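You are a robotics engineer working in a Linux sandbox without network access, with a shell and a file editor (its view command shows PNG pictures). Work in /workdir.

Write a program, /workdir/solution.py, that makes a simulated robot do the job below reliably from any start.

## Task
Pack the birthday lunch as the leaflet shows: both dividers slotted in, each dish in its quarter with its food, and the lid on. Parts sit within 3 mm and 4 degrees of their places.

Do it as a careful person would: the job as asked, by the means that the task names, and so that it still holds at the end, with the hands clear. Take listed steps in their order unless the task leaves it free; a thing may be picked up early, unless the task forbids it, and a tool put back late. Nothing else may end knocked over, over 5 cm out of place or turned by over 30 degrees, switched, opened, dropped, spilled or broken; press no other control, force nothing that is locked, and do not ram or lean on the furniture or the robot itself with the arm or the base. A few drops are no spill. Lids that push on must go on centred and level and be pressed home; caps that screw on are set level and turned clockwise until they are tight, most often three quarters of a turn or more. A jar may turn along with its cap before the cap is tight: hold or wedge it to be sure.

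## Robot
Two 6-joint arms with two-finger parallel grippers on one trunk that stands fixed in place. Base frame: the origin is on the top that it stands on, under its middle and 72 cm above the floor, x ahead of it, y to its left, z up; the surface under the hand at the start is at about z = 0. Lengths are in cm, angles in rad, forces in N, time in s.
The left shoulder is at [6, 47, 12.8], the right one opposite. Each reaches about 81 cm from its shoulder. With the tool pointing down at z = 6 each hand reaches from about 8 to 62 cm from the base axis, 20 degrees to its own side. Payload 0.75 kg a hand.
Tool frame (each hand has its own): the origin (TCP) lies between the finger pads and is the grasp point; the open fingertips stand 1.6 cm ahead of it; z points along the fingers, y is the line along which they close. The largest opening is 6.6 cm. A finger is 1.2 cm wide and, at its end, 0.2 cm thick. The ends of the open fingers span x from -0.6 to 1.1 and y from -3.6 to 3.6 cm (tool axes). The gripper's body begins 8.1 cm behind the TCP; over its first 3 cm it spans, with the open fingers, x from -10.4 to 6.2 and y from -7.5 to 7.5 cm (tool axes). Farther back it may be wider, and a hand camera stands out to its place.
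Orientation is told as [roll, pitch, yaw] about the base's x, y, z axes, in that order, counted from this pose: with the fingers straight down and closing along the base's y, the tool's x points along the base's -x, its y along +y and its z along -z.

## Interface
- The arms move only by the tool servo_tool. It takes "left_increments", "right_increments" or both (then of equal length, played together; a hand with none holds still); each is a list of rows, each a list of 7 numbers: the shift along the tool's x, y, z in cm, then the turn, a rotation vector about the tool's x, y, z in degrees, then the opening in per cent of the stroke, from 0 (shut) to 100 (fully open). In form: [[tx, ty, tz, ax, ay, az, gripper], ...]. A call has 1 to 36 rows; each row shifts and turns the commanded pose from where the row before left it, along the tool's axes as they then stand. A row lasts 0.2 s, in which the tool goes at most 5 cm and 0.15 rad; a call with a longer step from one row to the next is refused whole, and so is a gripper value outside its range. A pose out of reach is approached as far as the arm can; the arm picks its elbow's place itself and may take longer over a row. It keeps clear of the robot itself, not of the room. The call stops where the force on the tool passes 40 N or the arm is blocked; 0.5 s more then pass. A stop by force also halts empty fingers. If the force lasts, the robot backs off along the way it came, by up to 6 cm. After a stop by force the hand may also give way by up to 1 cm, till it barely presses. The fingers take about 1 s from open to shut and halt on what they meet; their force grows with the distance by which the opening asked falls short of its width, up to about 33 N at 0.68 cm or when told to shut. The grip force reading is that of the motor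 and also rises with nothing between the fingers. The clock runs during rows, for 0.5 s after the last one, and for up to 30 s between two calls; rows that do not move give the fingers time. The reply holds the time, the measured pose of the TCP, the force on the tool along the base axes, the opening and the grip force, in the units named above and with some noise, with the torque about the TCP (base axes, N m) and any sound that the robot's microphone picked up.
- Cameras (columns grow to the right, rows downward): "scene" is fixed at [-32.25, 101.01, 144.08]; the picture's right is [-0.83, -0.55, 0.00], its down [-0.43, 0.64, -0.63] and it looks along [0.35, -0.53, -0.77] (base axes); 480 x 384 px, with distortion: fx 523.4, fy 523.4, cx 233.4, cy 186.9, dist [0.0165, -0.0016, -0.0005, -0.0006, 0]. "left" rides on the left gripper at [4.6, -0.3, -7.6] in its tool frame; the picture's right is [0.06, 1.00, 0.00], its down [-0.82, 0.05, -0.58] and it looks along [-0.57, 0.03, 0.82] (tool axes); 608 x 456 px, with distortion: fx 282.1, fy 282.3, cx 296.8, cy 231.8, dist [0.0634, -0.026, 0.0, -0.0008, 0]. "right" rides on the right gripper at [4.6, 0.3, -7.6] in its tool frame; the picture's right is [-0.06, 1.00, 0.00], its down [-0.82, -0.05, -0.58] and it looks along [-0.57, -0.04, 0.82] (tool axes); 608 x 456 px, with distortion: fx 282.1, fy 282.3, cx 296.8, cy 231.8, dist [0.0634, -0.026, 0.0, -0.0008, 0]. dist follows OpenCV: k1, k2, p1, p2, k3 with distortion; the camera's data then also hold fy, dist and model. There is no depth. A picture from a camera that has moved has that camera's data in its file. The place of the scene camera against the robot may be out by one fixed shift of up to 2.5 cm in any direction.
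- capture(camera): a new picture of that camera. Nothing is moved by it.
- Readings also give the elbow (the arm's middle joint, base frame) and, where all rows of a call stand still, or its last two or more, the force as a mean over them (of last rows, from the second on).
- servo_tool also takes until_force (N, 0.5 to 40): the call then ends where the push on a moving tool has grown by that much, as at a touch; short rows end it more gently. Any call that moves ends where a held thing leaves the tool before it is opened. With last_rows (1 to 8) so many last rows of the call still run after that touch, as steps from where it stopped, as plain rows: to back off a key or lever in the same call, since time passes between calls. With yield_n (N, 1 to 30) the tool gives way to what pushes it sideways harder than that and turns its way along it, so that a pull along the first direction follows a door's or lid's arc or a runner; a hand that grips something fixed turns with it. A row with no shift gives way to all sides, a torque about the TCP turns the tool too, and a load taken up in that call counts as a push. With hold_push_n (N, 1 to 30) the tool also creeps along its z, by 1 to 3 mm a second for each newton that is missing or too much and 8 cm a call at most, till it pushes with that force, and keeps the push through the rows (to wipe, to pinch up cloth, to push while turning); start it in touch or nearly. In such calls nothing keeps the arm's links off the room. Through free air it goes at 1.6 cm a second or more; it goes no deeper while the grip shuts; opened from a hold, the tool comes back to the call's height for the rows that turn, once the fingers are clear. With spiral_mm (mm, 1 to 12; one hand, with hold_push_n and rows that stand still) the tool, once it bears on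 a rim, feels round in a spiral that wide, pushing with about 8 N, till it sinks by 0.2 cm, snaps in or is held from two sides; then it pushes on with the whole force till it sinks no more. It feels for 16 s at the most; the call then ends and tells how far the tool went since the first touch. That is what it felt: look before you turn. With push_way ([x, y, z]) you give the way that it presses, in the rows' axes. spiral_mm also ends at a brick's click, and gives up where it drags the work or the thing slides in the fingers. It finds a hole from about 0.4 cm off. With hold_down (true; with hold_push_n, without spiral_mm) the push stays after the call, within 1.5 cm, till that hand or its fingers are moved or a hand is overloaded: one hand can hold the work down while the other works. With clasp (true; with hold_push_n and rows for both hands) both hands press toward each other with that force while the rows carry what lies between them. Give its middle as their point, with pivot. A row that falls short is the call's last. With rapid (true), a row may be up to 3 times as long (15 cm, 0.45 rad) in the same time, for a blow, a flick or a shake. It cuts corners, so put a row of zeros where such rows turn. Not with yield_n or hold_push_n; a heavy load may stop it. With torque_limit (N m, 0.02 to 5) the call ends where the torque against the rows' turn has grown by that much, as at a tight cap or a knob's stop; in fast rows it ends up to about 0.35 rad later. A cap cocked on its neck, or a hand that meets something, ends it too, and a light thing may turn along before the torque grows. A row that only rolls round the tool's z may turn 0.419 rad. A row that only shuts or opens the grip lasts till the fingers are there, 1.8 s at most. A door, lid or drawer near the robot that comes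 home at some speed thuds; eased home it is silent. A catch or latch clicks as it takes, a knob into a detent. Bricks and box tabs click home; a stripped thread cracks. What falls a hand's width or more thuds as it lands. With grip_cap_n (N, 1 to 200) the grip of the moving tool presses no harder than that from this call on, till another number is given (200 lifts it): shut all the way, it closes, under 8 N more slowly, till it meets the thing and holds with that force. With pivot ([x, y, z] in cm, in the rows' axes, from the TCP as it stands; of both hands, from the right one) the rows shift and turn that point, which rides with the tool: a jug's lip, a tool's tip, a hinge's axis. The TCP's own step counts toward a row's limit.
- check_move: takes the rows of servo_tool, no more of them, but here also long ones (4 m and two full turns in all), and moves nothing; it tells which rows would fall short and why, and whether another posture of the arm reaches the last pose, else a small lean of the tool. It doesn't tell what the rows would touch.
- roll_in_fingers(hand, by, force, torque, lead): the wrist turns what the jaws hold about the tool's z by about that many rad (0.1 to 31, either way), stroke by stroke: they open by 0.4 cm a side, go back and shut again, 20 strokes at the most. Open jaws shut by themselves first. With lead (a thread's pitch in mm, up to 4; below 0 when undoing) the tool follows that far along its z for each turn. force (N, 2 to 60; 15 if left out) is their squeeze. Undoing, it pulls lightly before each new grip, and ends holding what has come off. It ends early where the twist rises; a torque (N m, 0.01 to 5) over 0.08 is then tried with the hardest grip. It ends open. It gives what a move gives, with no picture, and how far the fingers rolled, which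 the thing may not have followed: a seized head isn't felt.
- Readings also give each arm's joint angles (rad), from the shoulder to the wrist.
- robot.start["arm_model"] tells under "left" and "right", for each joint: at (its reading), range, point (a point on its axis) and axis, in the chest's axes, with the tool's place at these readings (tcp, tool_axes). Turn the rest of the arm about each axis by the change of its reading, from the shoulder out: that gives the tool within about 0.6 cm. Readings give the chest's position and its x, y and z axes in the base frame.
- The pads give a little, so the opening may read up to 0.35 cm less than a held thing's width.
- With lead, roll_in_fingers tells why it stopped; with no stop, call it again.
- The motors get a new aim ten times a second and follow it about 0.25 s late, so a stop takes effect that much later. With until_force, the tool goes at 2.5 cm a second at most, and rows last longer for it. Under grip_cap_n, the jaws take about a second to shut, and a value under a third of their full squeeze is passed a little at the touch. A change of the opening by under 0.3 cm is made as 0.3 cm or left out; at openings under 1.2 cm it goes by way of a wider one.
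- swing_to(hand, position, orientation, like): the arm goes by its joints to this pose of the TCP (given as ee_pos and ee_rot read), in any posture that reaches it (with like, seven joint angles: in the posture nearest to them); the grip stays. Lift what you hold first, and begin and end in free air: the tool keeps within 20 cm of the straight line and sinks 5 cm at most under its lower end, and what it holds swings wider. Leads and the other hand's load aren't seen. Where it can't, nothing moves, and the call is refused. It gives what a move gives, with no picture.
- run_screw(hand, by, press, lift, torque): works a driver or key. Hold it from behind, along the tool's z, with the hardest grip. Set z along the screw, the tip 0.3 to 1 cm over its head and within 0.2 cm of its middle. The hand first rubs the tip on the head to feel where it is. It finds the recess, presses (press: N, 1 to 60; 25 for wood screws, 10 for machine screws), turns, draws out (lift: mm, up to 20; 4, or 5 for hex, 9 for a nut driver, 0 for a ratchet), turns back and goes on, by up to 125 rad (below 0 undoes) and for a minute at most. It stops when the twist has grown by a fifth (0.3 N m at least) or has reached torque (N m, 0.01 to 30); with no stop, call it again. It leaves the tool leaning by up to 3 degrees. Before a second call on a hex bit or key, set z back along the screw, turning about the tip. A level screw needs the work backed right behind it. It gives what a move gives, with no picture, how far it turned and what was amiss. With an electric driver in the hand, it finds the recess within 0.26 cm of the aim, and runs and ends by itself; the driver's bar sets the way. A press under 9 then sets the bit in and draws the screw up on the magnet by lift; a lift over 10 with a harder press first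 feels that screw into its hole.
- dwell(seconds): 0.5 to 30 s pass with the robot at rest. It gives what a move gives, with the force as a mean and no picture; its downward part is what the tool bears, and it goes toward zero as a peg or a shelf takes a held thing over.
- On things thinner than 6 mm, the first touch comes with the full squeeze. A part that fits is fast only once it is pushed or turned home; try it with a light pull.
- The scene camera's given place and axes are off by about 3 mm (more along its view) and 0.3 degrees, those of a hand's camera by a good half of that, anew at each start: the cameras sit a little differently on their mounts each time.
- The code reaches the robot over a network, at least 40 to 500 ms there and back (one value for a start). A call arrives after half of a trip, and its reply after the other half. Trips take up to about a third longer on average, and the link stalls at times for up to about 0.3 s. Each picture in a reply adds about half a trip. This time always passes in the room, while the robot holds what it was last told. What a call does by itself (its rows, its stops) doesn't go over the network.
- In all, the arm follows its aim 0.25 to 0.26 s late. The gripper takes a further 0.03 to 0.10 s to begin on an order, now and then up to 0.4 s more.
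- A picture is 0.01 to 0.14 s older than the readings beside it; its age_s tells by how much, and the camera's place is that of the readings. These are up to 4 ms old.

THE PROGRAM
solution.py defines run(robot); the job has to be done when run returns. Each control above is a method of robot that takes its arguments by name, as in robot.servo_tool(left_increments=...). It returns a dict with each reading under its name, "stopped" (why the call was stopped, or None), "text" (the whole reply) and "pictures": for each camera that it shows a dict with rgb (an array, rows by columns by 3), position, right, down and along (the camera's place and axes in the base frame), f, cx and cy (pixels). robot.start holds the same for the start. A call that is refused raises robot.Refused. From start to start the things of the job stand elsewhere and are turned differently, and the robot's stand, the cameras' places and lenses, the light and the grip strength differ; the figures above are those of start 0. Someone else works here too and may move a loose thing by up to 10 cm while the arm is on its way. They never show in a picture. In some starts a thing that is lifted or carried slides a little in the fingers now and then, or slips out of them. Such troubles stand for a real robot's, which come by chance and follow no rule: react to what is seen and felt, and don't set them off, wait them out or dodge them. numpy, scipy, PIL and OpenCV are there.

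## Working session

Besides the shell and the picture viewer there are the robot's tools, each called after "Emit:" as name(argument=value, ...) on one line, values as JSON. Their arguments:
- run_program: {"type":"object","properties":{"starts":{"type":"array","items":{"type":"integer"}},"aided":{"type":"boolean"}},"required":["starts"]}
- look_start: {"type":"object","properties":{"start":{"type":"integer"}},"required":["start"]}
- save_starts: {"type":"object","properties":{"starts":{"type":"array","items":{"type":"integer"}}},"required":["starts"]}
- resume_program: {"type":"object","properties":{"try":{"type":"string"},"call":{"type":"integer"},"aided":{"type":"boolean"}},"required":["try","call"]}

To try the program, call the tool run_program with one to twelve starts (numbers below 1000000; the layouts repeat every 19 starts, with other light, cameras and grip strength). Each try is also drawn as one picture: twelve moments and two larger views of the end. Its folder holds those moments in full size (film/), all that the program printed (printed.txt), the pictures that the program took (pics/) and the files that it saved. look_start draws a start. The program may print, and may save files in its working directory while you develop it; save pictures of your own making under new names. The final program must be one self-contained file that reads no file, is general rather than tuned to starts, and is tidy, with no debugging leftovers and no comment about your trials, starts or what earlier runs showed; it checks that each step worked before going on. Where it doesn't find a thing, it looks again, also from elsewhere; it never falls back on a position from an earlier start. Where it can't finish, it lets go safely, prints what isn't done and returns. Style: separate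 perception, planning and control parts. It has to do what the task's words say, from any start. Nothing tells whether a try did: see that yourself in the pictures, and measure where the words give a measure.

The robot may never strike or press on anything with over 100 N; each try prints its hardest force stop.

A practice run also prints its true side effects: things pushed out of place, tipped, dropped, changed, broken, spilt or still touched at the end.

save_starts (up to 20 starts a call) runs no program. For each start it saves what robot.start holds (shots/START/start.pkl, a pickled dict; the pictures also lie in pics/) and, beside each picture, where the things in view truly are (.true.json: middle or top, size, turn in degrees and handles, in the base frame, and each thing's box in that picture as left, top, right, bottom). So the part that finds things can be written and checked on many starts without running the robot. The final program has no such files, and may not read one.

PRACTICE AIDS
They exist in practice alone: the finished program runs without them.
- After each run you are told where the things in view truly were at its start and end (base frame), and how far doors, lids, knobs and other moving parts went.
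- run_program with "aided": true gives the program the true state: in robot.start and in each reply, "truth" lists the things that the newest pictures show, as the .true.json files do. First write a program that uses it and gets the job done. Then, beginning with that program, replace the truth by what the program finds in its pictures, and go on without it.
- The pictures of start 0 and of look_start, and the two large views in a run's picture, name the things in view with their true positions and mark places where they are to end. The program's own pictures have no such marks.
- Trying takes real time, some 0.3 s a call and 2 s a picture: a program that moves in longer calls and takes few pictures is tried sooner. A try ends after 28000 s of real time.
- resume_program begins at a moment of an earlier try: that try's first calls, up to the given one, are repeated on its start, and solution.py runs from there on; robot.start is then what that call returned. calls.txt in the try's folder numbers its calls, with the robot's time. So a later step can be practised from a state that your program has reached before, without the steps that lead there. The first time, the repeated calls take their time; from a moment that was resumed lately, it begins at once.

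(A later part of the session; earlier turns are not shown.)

View /workdir/tmp/m.png

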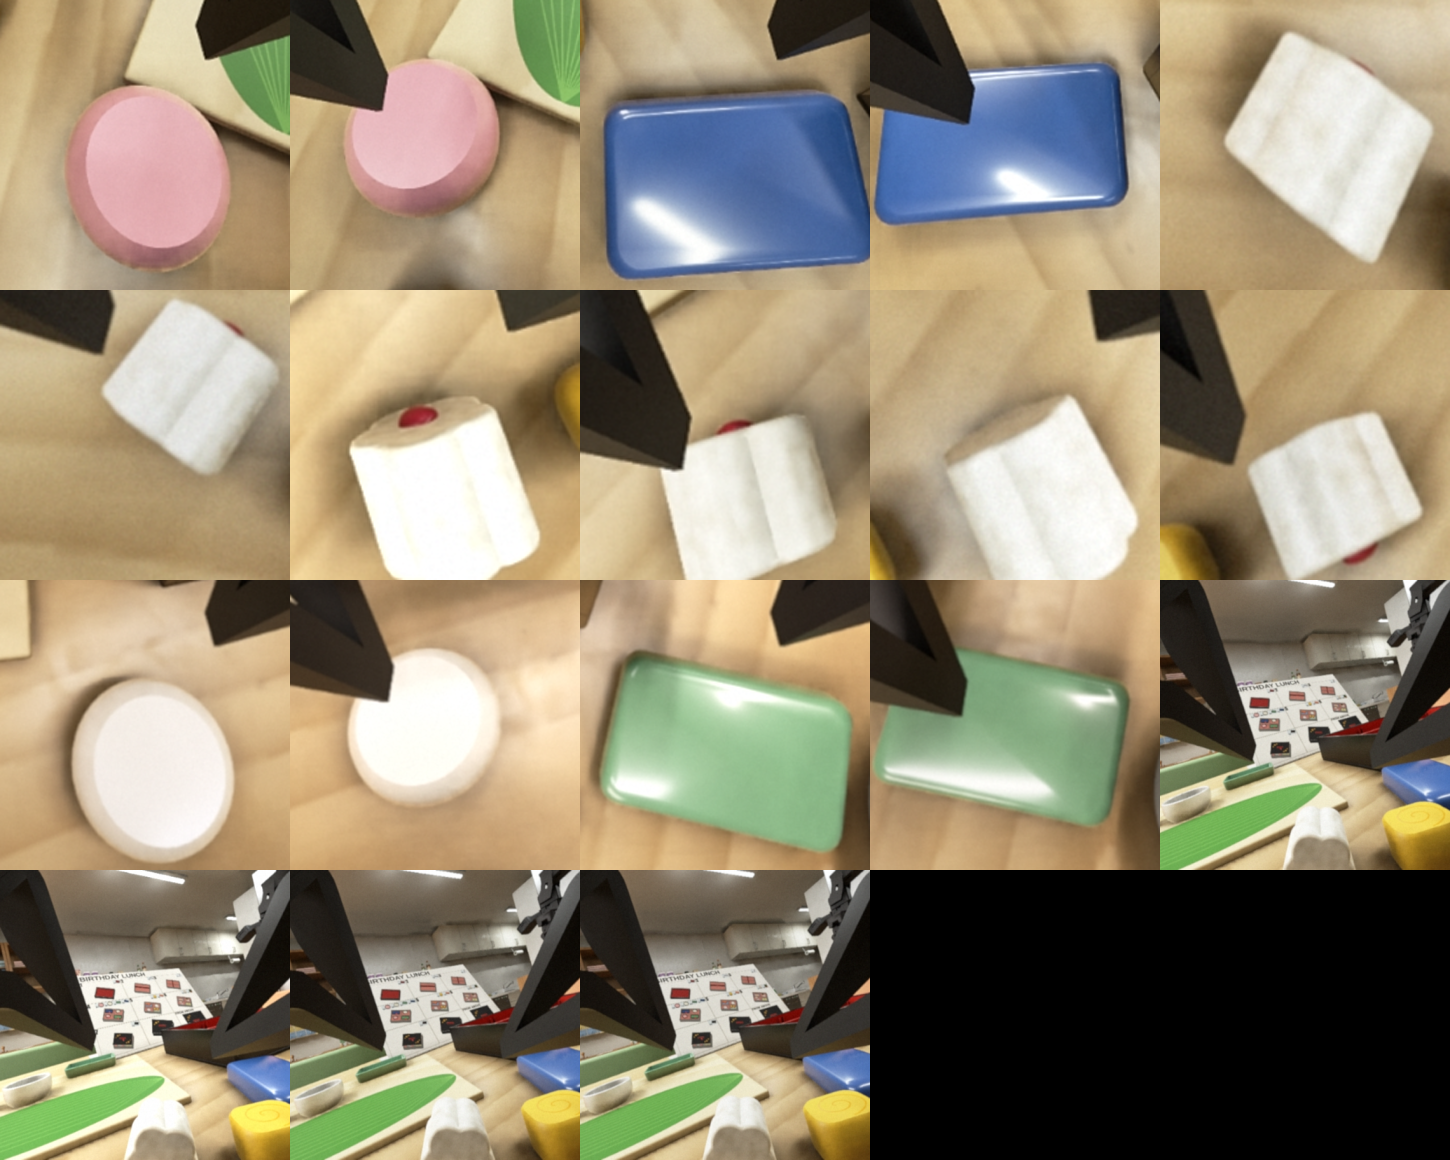

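```bash
cd /workdir && wc -l src/*.py && cat src/a_head.py src/b_job.py
```

```text
   113 src/a_head.py
   290 src/b_job.py
   192 src/c_view.py
   127 src/d_calib.py
   158 src/e_fit.py
   283 src/e_world.py
   116 src/f_kin.py
   239 src/f_plan.py
   204 src/g_arm.py
   455 src/h_pack.py
  2177 total
"""Packs the birthday lunch as its leaflet shows.

The parts of this file, in order: geometry, the job, perception, planning, control.
Lengths are in cm and angles in rad; a pose is a 4 x 4 matrix in the base frame.
"""
import itertools
from contextlib import suppress
from dataclasses import dataclass, field, replace
from functools import cache, partial

import cv2
import numpy as np
from scipy.linalg import block_diag
from scipy.ndimage import gaussian_filter1d, map_coordinates, maximum_filter1d, uniform_filter1d
from scipy.spatial.distance import cdist
from scipy.spatial.transform import Rotation

DEG = np.pi / 180
UP = np.array([0.0, 0.0, 1.0])


class Trouble(Exception):
    """A step did not go as planned."""


# =====================================================================================
# Geometry
# =====================================================================================

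def turn(vector):
    """Rotation matrix of a rotation vector."""
    return cv2.Rodrigues(np.asarray(vector, float))[0]


def turn_vector(matrix):
    return Rotation.from_matrix(matrix).as_rotvec()


def pose(position=(0, 0, 0), rotation=None):
    out = np.eye(4)
    out[:3, 3] = position
    if rotation is not None:
        out[:3, :3] = rotation
    return out


def flat_pose(x, y, z, yaw=0.0):
    return pose((x, y, z), turn(yaw * UP))


def inverse(a):
    return pose(-a[:3, :3].T @ a[:3, 3], a[:3, :3].T)


def apply(a, points):
    return np.asarray(points) @ a[:3, :3].T + a[:3, 3]


def shifted(a, shift):
    return pose(a[:3, 3] + shift, a[:3, :3])


def raised(a, height):
    return shifted(a, height * UP)


def nudged(a, step):
    """Pose a, shifted by step[:3] and turned about its own origin by step[3:]."""
    return pose(a[:3, 3] + step[:3], turn(step[3:]) @ a[:3, :3])


def step_between(a, b):
    """The step that nudges pose a into pose b."""
    return np.r_[b[:3, 3] - a[:3, 3], turn_vector(b[:3, :3] @ a[:3, :3].T)]


def yaw_of(a):
    return np.arctan2(a[1, 0], a[0, 0])


def tilt_of(a):
    return angle_between(a[:3, 2], UP)


def wrap(angle, period=2 * np.pi):
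    return (angle + period / 2) % period - period / 2


def length(vector):
    return np.linalg.norm(vector, axis=-1)


def unit(vector):
    return vector / np.maximum(length(vector), 1e-9)[..., None]


def angle_between(a, b):
    """The angles between unit vectors."""
    return np.arccos(np.clip((a * b).sum(-1), -1, 1))


def heading(angle):
    return np.array([np.cos(angle), np.sin(angle), 0.0])


FINGERS_DOWN = np.diag([-1.0, 1.0, -1.0])


def hand_axes(yaw, pitch=0.0):
    """Tool axes: fingers down, pitched about the closing line, then yawed."""
    return turn(yaw * UP) @ turn((0, pitch, 0)) @ FINGERS_DOWN


# =====================================================================================
# The job: what the things look like, how they can be held, and where the leaflet puts them
# =====================================================================================

CASE_OUTER = (12.0, 9.8)
CASE_INNER = (11.42, 9.22)
CASE_HEIGHT = 5.5
CASE_FLOOR = 0.6
BOARD_HEIGHT = 0.8
LIGHT_SQUEEZE = 4.0
FULL_SQUEEZE = 200.0

# Ranges of hue (degrees), saturation and brightness (against the picture's bright parts),
# and how softly the range of saturation ends.
PAINTS = {
    "red": ((-14, 17), (0.52, 2), (0.12, 9), 0.1),
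    "pink": ((-45, 13), (0.11, 0.54), (0.3, 9), 0.1),
    "salmon": ((10, 28), (0.33, 2), (0.3, 9), 0.1),
    "orange": ((22, 43), (0.6, 2), (0.25, 9), 0.1),
    "yellow": ((36, 66), (0.48, 2), (0.3, 9), 0.1),
    "skin": ((55, 115), (0.14, 0.62), (0.12, 0.6), 0.1),
    "jade": ((97, 170), (0.1, 0.45), (0.2, 9), 0.1),
    "greenish": ((58, 200), (0.02, 0.6), (0.12, 9), 0.1),
    "blue": ((190, 260), (0.14, 2), (0.15, 9), 0.1),
    "white": ((-99, 399), (-1, 0.19), (0.45, 9), 0.22),
    "black": ((-99, 399), (-1, 2), (-1, 0.33), 0.1),
}
LIT = ("lit",)   # of any colour, but a narrow band that is lighter than what lies beside it


def loft(centres, levels, steps=24):
    """A convex body. At each level (z, radius) its outline keeps that radius round the centres."""
    ring = np.array([heading(angle)[:2] for angle in np.arange(steps) * 2 * np.pi / steps])
    points = []
    for z, radius in levels:
        cloud = (np.array(centres)[:, None] + radius * ring).reshape(-1, 2)
        outline = cloud[cv2.convexHull(cloud.astype(np.float32), returnPoints=False)[:, 0]]
        points.append(np.c_[outline, np.full(len(outline), z)])
    return np.vstack(points)


def corners(x, y):
    return [(x, y), (-x, y), (-x, -y), (x, -y)]


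def block(xs, half_width, zs):
    return np.array(list(itertools.product(xs, (-half_width, half_width), zs)), float)


@dataclass
class Patch:
    """A part of a thing that shows in some paints, as a union of convex pieces."""
    paints: tuple
    pieces: list
    slopes: tuple = (-2, 2)   # it shows to eyes at these elevations (sines) over the thing's top

    def shows_at(self, slope):
        return self.slopes[0] <= slope < self.slopes[1]


@dataclass
class Solid:
    """A prism with rounded corners that the hand must not touch; with a wall, it is hollow."""
    half: tuple
    top: float
    radius: float = 0.0
    wall: float = 0.0
    yaw: float = 0.0

    @property
    def box(self):
        return block((-self.half[0], self.half[0]), self.half[1], (0, self.top))

    @property
    def filled(self):
        return replace(self, wall=0.0)

    def distance(self, points):
        points = points @ turn(self.yaw * UP) if self.yaw else points
        x, y = (np.abs(points[..., k]) - self.half[k] + self.radius for k in (0, 1))
        aside = box_distance(x, y) - self.radius
        if self.wall:
            aside = np.abs(aside + self.wall / 2) - self.wall / 2
        return box_distance(aside, np.abs(points[..., 2] - self.top / 2) - self.top / 2)


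def box_distance(a, b):
    return np.hypot(np.maximum(a, 0), np.maximum(b, 0)) + np.minimum(np.maximum(a, b), 0)


@dataclass
class Grip:
    """Where the pads go (in the thing's frame), the heading of their closing line, and how far
    the hand leans along that line: by a right angle or two, for a thing that has fallen over."""
    point: tuple
    closing: float
    width: float
    cost: float = 0.0
    lean: float = 0.0


@dataclass(eq=False)
class Kind:
    name: str
    patches: list
    solids: list
    grips: list
    period: float              # the turn after which its outline repeats; 0 for a round thing
    seat: str = "plain"        # how it goes in: plain, slot or plug
    squeeze: float = FULL_SQUEEZE
    marks: np.ndarray = None   # points on the lines of its top, which tell its front from its back
    mark_shade: float = 0.0    # +1 for light lines, -1 for dark ones
    in_case: "Kind" = None     # how it looks in the red case, if that differs

    @property
    def height(self):
        return max(solid.top for solid in self.solids)

    @property
    def middle(self):
        return np.array([0, 0, self.height / 2])

    @property
    def radius(self):
        return max(length(np.subtract(solid.half, solid.radius)) + solid.radius for solid in self.solids)

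    @property
    def is_food(self):
        return self.squeeze < FULL_SQUEEZE

    @property
    def hangs_by_wall(self):
        """Whether it is held by one sloping wall, so that it hangs askew."""
        return bool(self.grips[0].lean)

    @property
    def box(self):
        return self.solids[0].box

    @property
    def repeat(self):
        """The turn after which it looks the same."""
        return self.period if self.marks is None else 2 * np.pi

    @property
    def like_turns(self):
        return np.arange(0, 2 * np.pi - 0.01, self.repeat or 15 * DEG)

    def slope_to(self, place, eye):
        """The sine of an eye's elevation over the top."""
        return unit(apply(inverse(place), eye) - self.height * UP)[2]

    def heading_at(self, place):
        """Which way a long thing runs; None for the others."""
        return yaw_of(place) if self.radius > 5 else None


def food_grips(faces, heights, low, offsets=(0,)):
    """Grips across some pairs of faces (heading, width): from above, best at the first of the heights,
    and from below, at a low one."""
    levels = [(z, 0.5 * rank, 0) for rank, z in enumerate(heights)] + [(low, 0, np.pi)]
    return [Grip((x, 0, z), closing * DEG, width, cost + 3 * abs(x), lean)
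            for closing, width in faces for z, cost, lean in levels for x in offsets]


def side_grips(offsets, aside, height):
    """Grips across the height of a long thing that lies on its side."""
    return [Grip((end * x, side * aside, height / 2), 90 * DEG, height, 0.3 * x, side * 90 * DEG)
            for x in offsets for end, side in itertools.product((1, -1), repeat=2)]


def divider(name, half, bridge, offsets):
    pieces = [block((side * 0.4, side * half), 0.245, (0, 3.97)) for side in (1, -1)]
    pieces.append(block((-half, half), 0.245, bridge))
    grips = [Grip((end * x, 0, z), 90 * DEG, 0.5, 0.3 * x + 2 * (z - 1.5))
             for x in offsets for end in (1, -1) for z in (1.5, 2.5)] + side_grips((2.0, 4.0), 0.22, 4.0)
    top = Patch(LIT, [block((side * 0.48, side * half), 0.235, (4.0,)) for side in (1, -1)])
    kind = Kind(name, [Patch(("red",), pieces)], [Solid((half, 0.25), 4.0)], grips, np.pi, "slot")
    return replace(kind, in_case=replace(kind, patches=[top]))


def oblong_dish(name, paint, paint_in_case):
    rim = loft(corners(4.01, 2.13), [(2.0, 0.78)])
    solids = [Solid((4.8, 2.9), 2.0, 0.6, 0.3), Solid((4.8, 2.9), 0.4, 0.6)]
    grips = [Grip((0, side * 2.75, 1.7), 90 * DEG, 0.3, 0.0, -side * 4 * DEG) for side in (1, -1)]
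    grips += [Grip((end * 2.6, 0, 0.9), 90 * DEG, 5.45, 0.0, np.pi) for end in (1, -1)]
    kind = Kind(name, [Patch((paint,), [rim])], solids, grips, np.pi)
    return replace(kind, in_case=replace(kind, patches=[Patch((paint_in_case,), [rim])]))


def round_dish(name, paint):
    rim = loft([(0, 0)], [(2.8, 2.985)], 48)
    solids = [Solid((2.95, 2.95), 2.8, 2.95, 0.3), Solid((2.6, 2.6), 0.4, 2.6)]
    grips = [Grip((0, 0, 2.2), closing * DEG, 5.75) for closing in range(0, 180, 15)]
    grips += [Grip((0, 0, 1.2), closing * DEG, 5.55, 0.0, np.pi) for closing in range(0, 180, 30)]
    return Kind(name, [Patch((paint,), [rim])], solids, grips, 0.0)


def salmon():
    centres = [(2.71, 0.74), (-2.22, 1.02), (-2.71, -0.74), (2.22, -1.02)]
    body = loft(centres, [(0, 0.2), (0.1, 0.44), (0.34, 0.54), (1.81, 0.54), (1.94, 0.48), (2, 0.35)])
    chevron = np.vstack([np.linspace((0, 1.05, 2), (0.42, 0, 2), 6), np.linspace((0.42, 0, 2), (0.22, -1.05, 2), 6)])
    marks = np.vstack([chevron + (0.69 * k - 2.7, 0, 0) for k in range(8)])
    grips = food_grips([(86.8, 2.85)], (1.3, 1.55), 0.8, (0, 1.7, -1.7)) + side_grips((1.7,), 0.3, 2.0)
    return Kind("salmon", [Patch(("salmon",), [body])], [Solid((3.2, 1.42), 2.0, 0.5, yaw=-3.2 * DEG)],
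                grips, np.pi, "plain", LIGHT_SQUEEZE, marks, 1.0)


def omelette():
    body = loft(corners(0.41, 0.91), [(0, 0.76), (0.28, 1.0), (2.26, 1.0), (2.4, 0.93)])
    spiral = np.array([(1.2 - 0.00158 * angle) * heading(angle * DEG) * (1, 1.36, 0) + 2.4 * UP
                       for angle in range(0, 560, 8)])
    return Kind("omelette", [Patch(("yellow",), [body])], [Solid((1.41, 1.91), 2.4, 0.9)],
                food_grips([(0, 2.82), (90, 3.82)], (1.5, 1.9), 1.0), np.pi, "plain", LIGHT_SQUEEZE, spiral, -1.0)


def pumpkin():
    centres = corners(0.72, 0.72)
    skin = np.vstack([loft(centres, [(2.28, 0.81), (2.64, 0.78)]), loft([(0, 0)], [(2.82, 1.24), (2.9, 0.5)], 12)])
    flesh = loft(centres, [(0, 0.55), (0.3, 0.81), (2.28, 0.81)])
    patches = [Patch(("orange", "skin"), [np.vstack([flesh, skin])]),
               Patch(("skin",), [skin], (-0.04, 2)), Patch(("orange",), [flesh], (-2, -0.04))]
    return Kind("pumpkin", patches, [Solid((1.51, 1.51), 2.9, 0.8)],
                food_grips([(0, 3.02), (90, 3.02)], (1.7, 2.1), 1.1), np.pi / 2, "plain", LIGHT_SQUEEZE)


def rice():
    lobes = [[0.97 * heading(k * 72 * DEG)[:2]] for k in range(5)]
    top = [loft(lobe, [(3.2, 1.0)]) for lobe in lobes] + [loft([(0, 0)], [(3.2, 1.0)], 8)]
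    body = [loft(lobe, [(0, 0.7), (0.34, 1.03), (3.07, 1.03), (3.22, 0.93)]) for lobe in lobes]
    plum = loft([(0, 0)], [(3.2, 0.55), (3.38, 0.45), (3.5, 0.2)], 12)
    body.append(loft([(0, 0)], [(0, 1.0), (3.2, 1.0)], 8))
    patches = [Patch(("white",), top, (0.3, 2)), Patch(("red",), [plum], (0.3, 2)),
               Patch((), body, (0.3, 2)), Patch(("white",), body, (-2, 0.3))]
    return Kind("rice", patches, [Solid((1.95, 1.95), 3.2, 1.95)],
                food_grips([(18 + 36 * k, 3.7) for k in range(5)], (2.4, 2.7), 1.1), 72 * DEG, "plain", LIGHT_SQUEEZE)


def lid():
    plate = block((-11.96, 11.96), 9.77, (0.62, 1.2))
    with_case = block((-11.96, 11.96), 9.77, (0.6 - CASE_HEIGHT, 1.2))
    handle = Patch(("red",), [loft(corners(3.77, 0.59), [(1.3, 0.2), (2.8, 0.2), (3.0, 0.03)], 12)])
    solids = [Solid(CASE_OUTER, 1.2), Solid((4.0, 0.8), 3.0)]
    kind = Kind("lid", [Patch(("black",), [plate]), handle], solids, [Grip((0, 0, 2.05), 90 * DEG, 1.6)], np.pi, "plug")
    return replace(kind, in_case=replace(kind, patches=[Patch(("black",), [with_case]), handle]))


CASE = Kind("case", [Patch(("red",), [block((-CASE_INNER[0], CASE_INNER[0]), CASE_INNER[1], (CASE_HEIGHT,))])],
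            [Solid(CASE_OUTER, CASE_HEIGHT, 0, 0.58), Solid(CASE_OUTER, CASE_FLOOR)], [], np.pi)


@dataclass(eq=False)
class Thing:
    kind: Kind
    goal: np.ndarray            # its pose in the case's frame, by the leaflet
    dish: "Thing" = None        # what it stands on
    place: np.ndarray = None    # where it was last seen
    trust: float = 0.0          # how well that was borne out, 0 to 1
    packed: np.ndarray = None   # its pose in the case's frame, once it is in
    origin: np.ndarray = None   # where it lay before it was brought to the case
    last: np.ndarray = None     # where it was before it was lost from sight
    carries: int = 0            # how often it has been carried to its goal
    tries: int = 0              # how often the work on it has gone wrong
    not_at: list = field(default_factory=list)   # points where a closer look did not find it

    @property
    def name(self):
        return self.kind.name


def leaflet_steps():
    """The things in the leaflet's order. The case's x runs to the reader's right, its y away."""
    def in_quarter(kind, right, back):
        return Thing(kind, flat_pose(5.82 * right, 4.72 * back, CASE_FLOOR))

    def on(dish, kind, x=0.0):
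        return Thing(kind, shifted(dish.goal, (x, 0, dish.kind.solids[1].top)), dish)

    long = Thing(divider("long divider", 11.33, (0, 2.0), (1.5,)), flat_pose(0, 0, CASE_FLOOR))
    short = Thing(divider("short divider", 9.12, (2.05, 3.97), (2.2, 3.2)), flat_pose(0, 0, CASE_FLOOR, 90 * DEG))
    pink = in_quarter(round_dish("pink dish", "pink"), -1, -1)
    white = in_quarter(round_dish("white dish", "white"), 1, 1)
    green = in_quarter(oblong_dish("green dish", "jade", "greenish"), 1, -1)
    blue = in_quarter(oblong_dish("blue dish", "blue", "blue"), -1, 1)
    slice_kind = omelette()
    return [long, short, pink, white, green, blue,
            on(green, slice_kind, 2.0), on(green, slice_kind, -2.0), on(blue, salmon()),
            on(pink, rice()), on(white, pumpkin()), Thing(lid(), flat_pose(0, 0, CASE_HEIGHT - 0.6))]
```

```bash
cd /workdir && cat src/c_view.py src/d_calib.py
```

```text
# =====================================================================================
# Perception
# =====================================================================================

# One finger in the tool frame, with the jaws shut: its two convex pieces, and three
# straight edges by which the camera's mount is measured.
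FINGERTIP = 1.6
PAD = np.array([0.33, 0, 1.15])
FINGER_PIECES = (
    np.array([[.85, 0, 1.65], [-.2, 0, 1.6], [.85, .32, 1.65], [2.1, .5, -4.1], [2.05, 2.6, -4.1],
              [-2.7, .7, -5.5], [-2.7, 2.8, -5.5]]),
    np.array([[2.1, .5, -4.1], [2.1, 2.75, -4.1], [2.7, .55, -4.7], [2.7, 2.75, -4.7], [2.9, .6, -5.4],
              [2.9, 2.8, -5.4], [2.1, .7, -6.2], [2.1, 2.8, -6.2], [-2.7, .7, -5.5], [-2.7, 2.8, -5.5]]))
FINGER_EDGES = (((-.359, .066, 1.0), (-1.771, .449, -3.0), 30),
                ((.946, .548, 1.0), (1.658, 1.905, -2.4), 30),
                ((.2, .004, 1.601), (.7, .02, 1.64), 6))


def on_finger(points, side, width):
    return (np.asarray(points) + (0, width / 2, 0)) * (1, side, 1)


class View:
    """A hand camera's picture, with the arm's joints, tool pose and opening when it was taken."""

    def __init__(self, picture, hand, q, tool, mount, width):
        self.rgb = np.asarray(picture["rgb"], np.float32)
        self.focal = np.array([picture["f"], picture.get("fy", picture["f"])])
        self.centre = np.array([picture["cx"], picture["cy"]])
        self.dist = np.asarray(picture.get("dist", np.zeros(5)), float)
        self.hand, self.q, self.tool, self.width, self.painted = hand, q, tool, width, {}
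        self.remount(mount)

    def remount(self, mount):
        """Sets the camera's pose in the tool frame."""
        self.mount = mount
        self.hidden = self.finger_mask()

    @property
    def camera(self):
        return self.tool @ self.mount

    @property
    def eye(self):
        return self.camera[:3, 3]

    def lens(self, points):
        """Pixels of points that are given in the camera's frame."""
        xy = points[..., :2] / np.maximum(points[..., 2:], 0.05)
        x, y = xy[..., 0], xy[..., 1]
        k1, k2, p1, p2, k3 = self.dist
        r2 = np.minimum(x * x + y * y, 2.2)
        gain = 1 + r2 * (k1 + r2 * (k2 + r2 * k3))
        bent = np.stack([x * gain + 2 * p1 * x * y + p2 * (r2 + 2 * x * x),
                         y * gain + p1 * (r2 + 2 * y * y) + 2 * p2 * x * y], -1)
        return bent * self.focal + self.centre

    def project(self, points):
        return self.lens(apply(inverse(self.camera), points))

    def on_level(self, pixels, z):
        """Where the rays through the pixels meet the level z."""
        matrix = np.array([[self.focal[0], 0, self.centre[0]], [0, self.focal[1], self.centre[1]], [0, 0, 1]])
        xy = cv2.undistortPoints(np.asarray(pixels, float).reshape(-1, 1, 2), matrix, self.dist)[:, 0]
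        rays = np.c_[xy, np.ones(len(xy))] @ self.camera[:3, :3].T
        return self.eye + rays * ((z - self.eye[2]) / np.minimum(rays[:, 2], -0.02))[:, None]

    def hide(self, points):
        """Leaves the hull of some points out of what is looked at."""
        self.hidden = self.hidden | cv2.dilate(self.hull_mask(points), np.ones((9, 9), np.uint8))

    def hull_mask(self, points):
        """The pixels that the convex hull of some points covers."""
        mask = np.zeros(self.rgb.shape[:2], np.uint8)
        pixels = np.clip(self.project(points), -2e4, 2e4)
        cv2.fillConvexPoly(mask, cv2.convexHull(np.round(pixels).astype(np.int32)), 1)
        return mask

    def finger_mask(self):
        mask = np.zeros(self.rgb.shape[:2], np.uint8)
        for side, piece in itertools.product((1, -1), FINGER_PIECES):
            mask |= self.hull_mask(apply(self.tool, on_finger(piece, side, self.width)))
        return cv2.dilate(mask, np.ones((5, 5), np.uint8))

    def sample(self, image, pixels):
        if image.ndim == 3:
            return np.stack([self.sample(image[..., k], pixels) for k in range(3)], -1)
        return map_coordinates(image, [pixels[..., 1], pixels[..., 0]], order=1, mode="nearest")

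    def paint(self, names):
        """For each pixel, how far (0 to 1) it shows one of these paints."""
        if names == LIT and names not in self.painted:
            shade = cv2.GaussianBlur(np.log(self.rgb[..., :2] + 12).sum(2), (0, 0), 0.7)
            self.painted[LIT] = np.clip(4 * cv2.morphologyEx(shade, cv2.MORPH_TOPHAT, np.ones((15, 15))), 0, 1)
        if names not in self.painted:
            hsv = cv2.cvtColor(cv2.GaussianBlur(self.rgb, (0, 0), 0.6) / 255, cv2.COLOR_RGB2HSV)
            hsv[..., 0] = (hsv[..., 0] + 70) % 360 - 70
            hsv[..., 2] /= np.percentile(hsv[..., 2][self.hidden == 0], 85)
            out = np.zeros(self.hidden.shape, np.float32)
            for name in names:
                *ranges, softness = PAINTS[name]
                low, high = np.array(ranges, np.float32).T
                margin = np.minimum(hsv - low, high - hsv) / np.float32([7, softness, 0.16])
                out += np.clip(margin + 0.5, 0, 1).prod(2)
            self.painted[names] = np.minimum(out, 1)
        return self.painted[names]

    def sees(self, pixels, hidden=None):
        hidden = self.hidden if hidden is None else hidden
        return map_coordinates(hidden, [pixels[..., 1], pixels[..., 0]], order=0, cval=1) == 0


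STEP_PX = 0.5


def search_lines(pixels, normals, reach):
    """Offsets along the normals, and the pixels that lie at them."""
    offsets = np.arange(-reach - 3, reach + 3.01, STEP_PX)
    return offsets, pixels[:, None] + offsets[None, :, None] * normals[:, None]


def slope(profiles):
    return gaussian_filter1d(profiles, 1.6, order=1, axis=1, mode="nearest") / STEP_PX


def best_peaks(offsets, strength, merit, seen):
    """On each line, the place and the merit of the best peak of strength."""
    peak = np.zeros(strength.shape, bool)
    peak[:, 4:-4] = ((strength[:, 1:-1] >= strength[:, :-2]) & (strength[:, 1:-1] > strength[:, 2:]))[:, 3:-3]
    merit = np.where(peak & (maximum_filter1d((~seen).astype(np.uint8), 7, axis=1) == 0), merit, 0)
    rows, k = np.arange(len(merit)), np.clip(merit.argmax(1), 1, len(offsets) - 2)
    a, b, c = strength[rows, k - 1], strength[rows, k], strength[rows, k + 1]
    fine = np.clip(0.5 * (a - c) / np.minimum(a - 2 * b + c, -1e-9), -1, 1)
    return offsets[k] + STEP_PX * fine, merit[rows, k]


def image_normals(view, points, tangents, outward):
    """Pixels of edge points, and the picture's unit normals there that point outward."""
    pixels = view.project(points)
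    along = view.project(points + 0.01 * tangents) - pixels
    normals = unit(np.c_[along[:, 1], -along[:, 0]])
    side = ((view.project(points + 0.01 * outward) - pixels) * normals).sum(1)
    return pixels, normals * np.where(side < 0, -1, 1)[:, None]


def edge_jacobian(view, points, normals, origin):
    """Shift of edge points along their normals (px) for a step of the body about origin."""
    pixels = view.project(points)
    by_shift = np.stack([((view.project(points + 1e-3 * axis) - pixels) * normals).sum(1) / 1e-3
                         for axis in np.eye(3)], 1)
    return np.hstack([by_shift, np.cross(points - origin, by_shift)])


def robust(residuals, scale):
    return 1 / (1 + (residuals / scale) ** 2) ** 2


def measure_mount(views):
    """The camera's true pose in the tool frame, from the fingers' edges in some pictures."""
    given, step = views[0].mount, np.zeros(6)
    prior = np.diag([1 / 0.25 ** 2] * 3 + [1 / 0.002 ** 2] * 3)
    ends = [(np.linspace(a, b, n), np.tile(np.subtract(b, a), (n, 1))) for a, b, n in FINGER_EDGES]
    points, tangents = (np.vstack(part) for part in zip(*ends))
    for reach in (24, 14, 8, 4, 3, 3):
        found = []
        for view, side in itertools.product(views, (1, -1)):
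            view.mount = inverse(nudged(pose(), step)) @ given
            world = apply(view.tool, on_finger(points, side, view.width))
            outward = world - apply(view.tool, on_finger([.3, .3, -1], side, view.width))
            along = (tangents * (1, side, 1)) @ view.tool[:3, :3].T
            pixels, normals = image_normals(view, world, along, outward)
            offsets, lines = search_lines(pixels, normals, reach)
            profiles = view.sample(view.rgb.mean(2), lines)
            rise = slope(profiles)
            dark_so_far = np.roll(np.maximum.accumulate(profiles, axis=1), 5, axis=1) < 100
            inside = view.sees(lines, np.zeros_like(view.hidden))
            offset, merit = best_peaks(offsets, rise, rise * dark_so_far, inside)
            jacobian = edge_jacobian(view, world, normals, view.tool[:3, 3])
            jacobian = jacobian @ np.kron(np.eye(2), view.tool[:3, :3])
            found.append(np.c_[jacobian, offset][merit > 8])
        found = np.vstack(found)
        jacobian, offset, change = found[:, :6], found[:, 6], np.zeros(6)
        for scale in np.geomspace(reach, max(reach / 6, 0.7), 8):
            weights = robust(offset - jacobian @ change, scale)
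            weighted = jacobian.T * weights
            change = np.linalg.solve(weighted @ jacobian + prior, weighted @ offset - prior @ step)
        step += change
    if weights.sum() < 40:
        raise Trouble("the fingers are not plain in the hand's pictures")
    return inverse(nudged(pose(), step)) @ given


def rim_points():
    """Points on the inner edge of the case's rim, their outward directions, and the axes of those."""
    for axis, side in itertools.product((0, 1), (1, -1)):
        outward, along = side * np.eye(3)[axis], np.eye(3)[1 - axis]
        for offset in np.arange(0.4 - CASE_INNER[1 - axis], CASE_INNER[1 - axis] - 0.39, 0.35):
            yield CASE_INNER[axis] * outward + offset * along + CASE_HEIGHT * UP, outward, axis


RIM_POINTS, RIM_OUTWARD, RIM_AXES = (np.array(column) for column in zip(*rim_points()))


class Calibration:
    """A Kalman filter for the errors of both arms' readings, together with the case's pose.

    An arm's errors are: joint offsets, joint sag under its weight, a shift of its base, a
    step at its tool, and a remainder that holds only near its present posture.
    """

    SPREAD = np.r_[[0.02] * 3, [0.045] * 3, [0.002, 0.005, 0.005, 0.005], [0.1] * 3,
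                   [0.12] * 3, [0.003] * 3, [0.04] * 3, [0.0022] * 3]
    SIZE = len(SPREAD)
    CASE = slice(2 * SIZE, 2 * SIZE + 3)

    def __init__(self, kinematics):
        self.kinematics = kinematics
        self.part = {hand: slice(i * self.SIZE, (i + 1) * self.SIZE) for i, hand in enumerate(kinematics)}
        self.state = np.zeros(2 * self.SIZE + 3)
        self.spread = np.diag(np.r_[self.SPREAD, self.SPREAD, 1, 1, 1] ** 2)

    @property
    def case(self):
        x, y, yaw = self.state[self.CASE]
        return flat_pose(x, y, 0, yaw)

    def tool(self, hand, q):
        """The true pose of a tool whose joints read q."""
        arm, errors = self.kinematics[hand], self.state[self.part[hand]]
        sag = np.r_[0, errors[6:10], 0] * arm.weight_torques(q)
        tool = shifted(arm.forward(q + errors[:6] + sag), errors[10:13])
        return nudged(tool @ nudged(pose(), errors[13:19]), errors[19:25])

    def sensitivity(self, hand, q):
        """The tool's step for a change of the state."""
        arm = self.kinematics[hand]
        joints = arm.jacobian(q + self.state[self.part[hand]][:6])
        own_axes = np.kron(np.eye(2), self.tool(hand, q)[:3, :3])
        out = np.zeros((6, len(self.state)))
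        out[:, self.part[hand]] = np.hstack(
            [joints, (joints * arm.weight_torques(q))[:, 1:5], np.eye(6)[:, :3], own_axes, np.eye(6)])
        return out

    def arm_moved(self, hand, joint_travel):
        local = np.arange(len(self.state))[self.part[hand]][-6:]
        keep = np.ones(len(self.state))
        keep[local] = 0.97 * np.exp(-joint_travel / 0.8)
        self.state *= keep
        self.spread *= np.outer(keep, keep)
        self.spread[local, local] += (1 - keep[local] ** 2) * self.SPREAD[-6:] ** 2

    def loosen_case(self, shift, spin, guess=None):
        """Allows for the case having moved."""
        self.spread[self.CASE, self.CASE] += np.diag([shift, shift, spin]) ** 2
        if guess is not None:
            self.state[self.CASE] = guess[0, 3], guess[1, 3], yaw_of(guess)

    def rim_jacobian(self, view, points, normals):
        """The shift of points of the rim in a picture for a change of the state."""
        out = -edge_jacobian(view, points, normals, view.tool[:3, 3]) @ self.sensitivity(view.hand, view.q)
        out[:, self.CASE] = edge_jacobian(view, points, normals, self.case[:3, 3])[:, [0, 1, 5]]
        return out

    def fit_rim(self, view, directions):
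        """Updates the filter from the case's rim in a picture. Tells whether the rim was there,
        and showed sides of at least so many directions."""
        start, prior = self.state.copy(), np.linalg.inv(self.spread)
        view.tool = self.tool(view.hand, view.q)
        points, normals, _, _, seen = rim_edges(view, self.case, 1)
        if seen.sum() < 20:
            return False
        jacobian = self.rim_jacobian(view, points[seen], normals[seen])
        doubt = np.sqrt(np.median(((jacobian @ self.spread) * jacobian).sum(1)))
        widest = np.clip(3 * doubt, 9, 50)
        for reach in (*np.geomspace(widest, 3, int(1.6 * np.log(widest))), 3):
            points, normals, offset, found, seen = rim_edges(view, self.case, reach)
            jacobian, offset = self.rim_jacobian(view, points[found], normals[found]), offset[found]
            change, noise = np.zeros(len(start)), max(1.2, reach / 4)
            for scale in np.geomspace(reach, max(reach / 5, 0.9), 8):
                weighted = jacobian.T * robust(offset - jacobian @ change, scale) / noise ** 2
                information = weighted @ jacobian + prior
                change = np.linalg.solve(information, weighted @ offset - prior @ (self.state - start))
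            self.state += change
            view.tool = self.tool(view.hand, view.q)
        self.spread = np.linalg.inv(information)
        good = np.bincount(RIM_AXES[found][np.abs(offset - jacobian @ change) < 1.0], minlength=2)
        due = np.bincount(RIM_AXES[seen], minlength=2)
        surprise = (self.state - start) @ prior @ (self.state - start)
        return (good.sum() > 0.5 * due.sum() and np.all(good > 0.3 * due - 4)
                and np.sum(good >= 12) >= directions and surprise < 45)

    def register(self, view, guesses):
        """Fits the rim where the case is thought to be, else near there, else at each of some
        guesses. Tells whether that worked; if not, all stays as it was."""
        state, spread = self.state.copy(), self.spread.copy()
        options = itertools.chain([(1, 0.01, 0.0005), (2, 0.6, 0.04)], ((2, 1.5, 0.1, guess) for guess in guesses))
        for directions, *loosening in options:
            self.loosen_case(*loosening)
            if self.fit_rim(view, directions):
                return True
            self.state, self.spread = state.copy(), spread.copy()
            view.tool = self.tool(view.hand, view.q)
        return False


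def rim_edges(view, case, reach):
    """Searches for the inner edge of the case's rim, where red meets black."""
    points, outward = apply(case, RIM_POINTS), RIM_OUTWARD @ case[:3, :3].T
    pixels, normals = image_normals(view, points, np.cross(UP, outward), outward)
    offsets, lines = search_lines(pixels, normals, reach)
    red, green = view.sample(view.rgb[..., 0], lines), view.sample(view.rgb[..., 1], lines)
    fall = -slope(red - green)
    purity = (red - green) / (red + 25)
    merit = (np.roll(purity, 5, axis=1) - np.roll(purity, -5, axis=1)) * (np.roll(purity, -5, axis=1) < 0.3)
    offset, merit = best_peaks(offsets, fall, merit * np.sqrt(np.maximum(fall, 0)), view.sees(lines))
    seen = view.sees(pixels + 4 * normals) & view.sees(pixels - 4 * normals)
    return points, normals, offset, merit > 0.35, seen
```

```bash
cd /workdir && cat src/e_fit.py
```

```text
def silhouette(view, place, pieces, spacing=3.0):
    """Points on the outline of some convex pieces, spacing px apart, with their pixels and normals."""
    def flat(points):
        return (points[:, :2] - view.eye[:2]) / np.maximum(view.eye[2] - points[:, 2:], 0.1)

    loops, found = [], []
    for piece in pieces:
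        points = apply(place, piece)
        order = cv2.convexHull(flat(points).astype(np.float32), returnPoints=False)[:, 0]
        loops.append(points[np.r_[order, order[0]]])
    for loop in loops:
        marks = np.r_[0, np.cumsum(length(np.diff(flat(loop), axis=0)))]
        count = int(np.clip(marks[-1] * view.focal[0] / spacing, 8, 500))
        along = np.interp((np.arange(count) + 0.5) / count * marks[-1], marks, np.arange(len(marks)))
        index = np.minimum(along.astype(int), len(loop) - 2)
        tangents = np.diff(loop, axis=0)[index]
        points = loop[index] + (along - index)[:, None] * tangents
        free = np.ones(count, bool)
        for other in (flat(other) for other in loops if other is not loop):
            inward = unit(np.diff(other, axis=0))[:, ::-1] * (-1, 1)
            free &= (flat(points) @ inward.T - (other[:-1] * inward).sum(1)).min(1) < 1e-3
        found.append(np.hstack([points, unit(tangents), points - loop[:-1].mean(0)])[free])
    points, tangents, outward = np.hsplit(np.vstack(found), 3)
    return points, *image_normals(view, points, tangents, outward)


def patch_edges(view, place, patch, reach, blocked):
    """Searches for a patch's outline. For each of its points in view: the point, its normal, how
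    far off the edge was found, how far that is trusted, and the paint just inside and outside.
    Last, for all its points, whether they are in view."""
    points, pixels, normals = silhouette(view, place, patch.pieces)
    seen = view.sees(pixels + 3 * normals) & view.sees(pixels - 3 * normals)
    if blocked and seen.any():
        seen[seen] = ~blocked(points[seen], view.eye)
    points, pixels, normals = points[seen], pixels[seen], normals[seen]
    offsets, lines = search_lines(pixels, normals, reach)
    strength = length(slope(view.sample(view.rgb, lines)))
    paint = view.sample(view.paint(patch.paints), lines)
    inside, outside = (uniform_filter1d(paint, 5, axis=1, mode="nearest")[:, np.clip(
        np.arange(len(offsets)) + shift, 0, len(offsets) - 1)] for shift in (-5, 5))
    contrast = np.maximum(inside - outside, 0) + (0.12 if reach < 4 else 0)
    merit = contrast * np.sqrt(strength) * (strength > 2.5) / (1 + (offsets / (reach + 1)) ** 2)
    offset, merit = best_peaks(offsets, strength, merit, view.sees(lines))
    middle = len(offsets) // 2
    return points, normals, offset, np.clip(merit - 0.15, 0, 1), inside[:, middle], outside[:, middle], seen


@dataclass
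class Sighting:
    place: np.ndarray
    score: float      # 0 to 1: how well edges and paints bear the place out
    seen: float       # the share of the outline that was in view


def evenly(normals):
    """Weights by which each side of an outline counts about the same, be it long or short."""
    facing = (normals @ normals.T > 0.87).sum(1)
    return 16 / (facing + 6)


# Further unknowns of a fit: how far two pictures disagree (x, y), and how much blur widens an outline (px).
NUISANCES = (0.04, 0.04, 0.4)


def fit(kind, views, guess, spread, reaches=(8, 5, 3, 2, 2), blocked=None, frame=None):
    """The pose near a guess that fits the pictures best. The spread tells how far the guess may be
    off: three shifts and three turns in a frame, by default the base's axes at the thing's middle."""
    frame = pose(apply(guess, kind.middle)) if frame is None else frame
    axes = block_diag(frame[:3, :3], frame[:3, :3], np.eye(3))
    prior = axes @ np.diag(np.r_[spread, NUISANCES] ** -2) @ axes.T
    in_frame, state = inverse(frame) @ guess, np.zeros(9)
    sides = 2 * np.arange(len(views)) - len(views) + 1
    for reach in reaches:
        moved, found = nudged(frame, state[:6]), []
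        for (view, side), patch in itertools.product(zip(views, sides), kind.patches):
            place = shifted(moved @ in_frame, side * np.r_[state[6:8], 0])
            if (patch.paints or reach < 4) and patch.shows_at(kind.slope_to(place, view.eye)):
                points, normals, *edges = patch_edges(view, place, patch, reach, blocked)
                rows = edge_jacobian(view, points, normals, moved[:3, 3])
                rows = np.c_[rows, side * rows[:, :2], np.ones(len(rows))]
                found.append((rows, evenly(normals), np.full(len(rows), bool(patch.paints)), *edges))
        jacobian, weights, painted, offset, trust, inside, outside, seen = map(np.concatenate, zip(*found))
        if np.count_nonzero(trust) < 12:
            return Sighting(guess, 0.0, seen.mean())
        change, offset, noise = np.zeros(9), offset - state[8], max(1.2, reach / 2.5)
        for scale in np.geomspace(reach + 1, max(reach / 3, 1.2), 5):
            weighted = jacobian.T * trust * weights * robust(offset - jacobian @ change, scale) / noise ** 2
            change = np.linalg.solve(weighted @ jacobian + prior, weighted @ offset - prior @ state)
        state += change
    edges = np.average((trust > 0) * robust(offset - jacobian @ change, 2.0), weights=weights)
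    paints = (inside - 0.5 * outside) @ (weights * painted) / max(weights @ painted, 1e-9)
    return Sighting(nudged(frame, state[:6]) @ in_frame, edges * np.sqrt(max(paints, 0)), seen.mean())


FAINT_MARKS = 0.8


def facing_by_marks(kind, views, place):
    """Of a pose and the same turned end for end or upside down, the one that the lines on the top
    bear out best. A top that faces the eye and shows no lines counts against a pose."""
    shades = [view.rgb[..., 1:].mean(2) for view in views]
    ridges = [kind.mark_shade * (cv2.GaussianBlur(shade, (0, 0), 0.8) - cv2.GaussianBlur(shade, (0, 0), 2.5))
              for shade in shades]

    def evidence(option):
        total = 0.0
        for view, ridge in zip(views, ridges):
            if kind.slope_to(option, view.eye) > 0.2:
                nearby = [view.project(apply(option, kind.marks + (x, y, 0)))
                          for x, y in itertools.product((-0.06, 0, 0.06), repeat=2)]
                total += max(np.mean((np.clip(view.sample(ridge, pixels), 0, 8) - FAINT_MARKS) * view.sees(pixels))
                             for pixels in nearby)
        return total

    yaw = kind.solids[0].yaw
    axes = (0 * UP, UP, heading(yaw), heading(yaw + np.pi / 2))
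    return max((place @ pose(kind.middle, turn(np.pi * axis)) @ pose(-kind.middle) for axis in axes), key=evidence)


CELL = 0.35


def spot(kind, view, level, count=3):
    """Likely upright poses of a kind of thing on the given level, by its paints: (score, pose)."""
    xs = np.arange(2.0, 58.0, CELL)
    ys = view.eye[1] + np.arange(-42.0, 42.0, CELL)
    grid = np.stack([*np.meshgrid(xs, ys), np.zeros((len(ys), len(xs)))], -1)
    yaws = np.arange(0, kind.period - 1e-6, 9 * DEG if kind.solids[0].half[0] > 6 else 18 * DEG) if kind.period else [0]
    patches = [patch for patch in kind.patches if patch.paints and patch.shows_at(1)]
    scores = np.zeros((len(yaws), len(ys), len(xs)), np.float32)
    for patch in patches:
        heights = np.vstack(patch.pieces)[:, 2]
        points = grid + (level + 0.75 * heights.max() + 0.25 * heights.min()) * UP
        pixels = view.project(points)
        evidence = ((view.sample(view.paint(patch.paints), pixels) - 0.35) * view.sees(pixels)).astype(np.float32)
        for k, yaw in enumerate(yaws):
            scores[k] += cv2.filter2D(evidence, -1, stencil(patch, yaw), borderType=cv2.BORDER_CONSTANT) / len(patches)
    best, found = scores.max(0), []
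    for _ in range(count):
        row, column = np.unravel_index(best.argmax(), best.shape)
        place = flat_pose(xs[column], ys[row], level, yaws[scores[:, row, column].argmax()])
        found.append((float(best[row, column]), place))
        best[length(grid[..., :2] - place[:2, 3]) < 2.4] = -1
    return found


def stencil(patch, yaw):
    """Weights that add up the evidence on a patch's plan, less that on a band round it."""
    half = int(length(np.vstack(patch.pieces)[:, :2]).max() / CELL) + 5
    plan = np.zeros((2 * half + 1, 2 * half + 1), np.uint8)
    for piece in patch.pieces:
        cells = apply(flat_pose(0, 0, 0, yaw), piece)[:, :2] / CELL + half
        cv2.fillConvexPoly(plan, cv2.convexHull(np.round(16 * cells).astype(np.int32)), 1, shift=4)
    distance = cv2.distanceTransform(1 - plan, cv2.DIST_L2, 3)
    band = (distance > 1) & (distance < 4.5)
    return (plan / plan.sum() - band / band.sum()).astype(np.float32)
```

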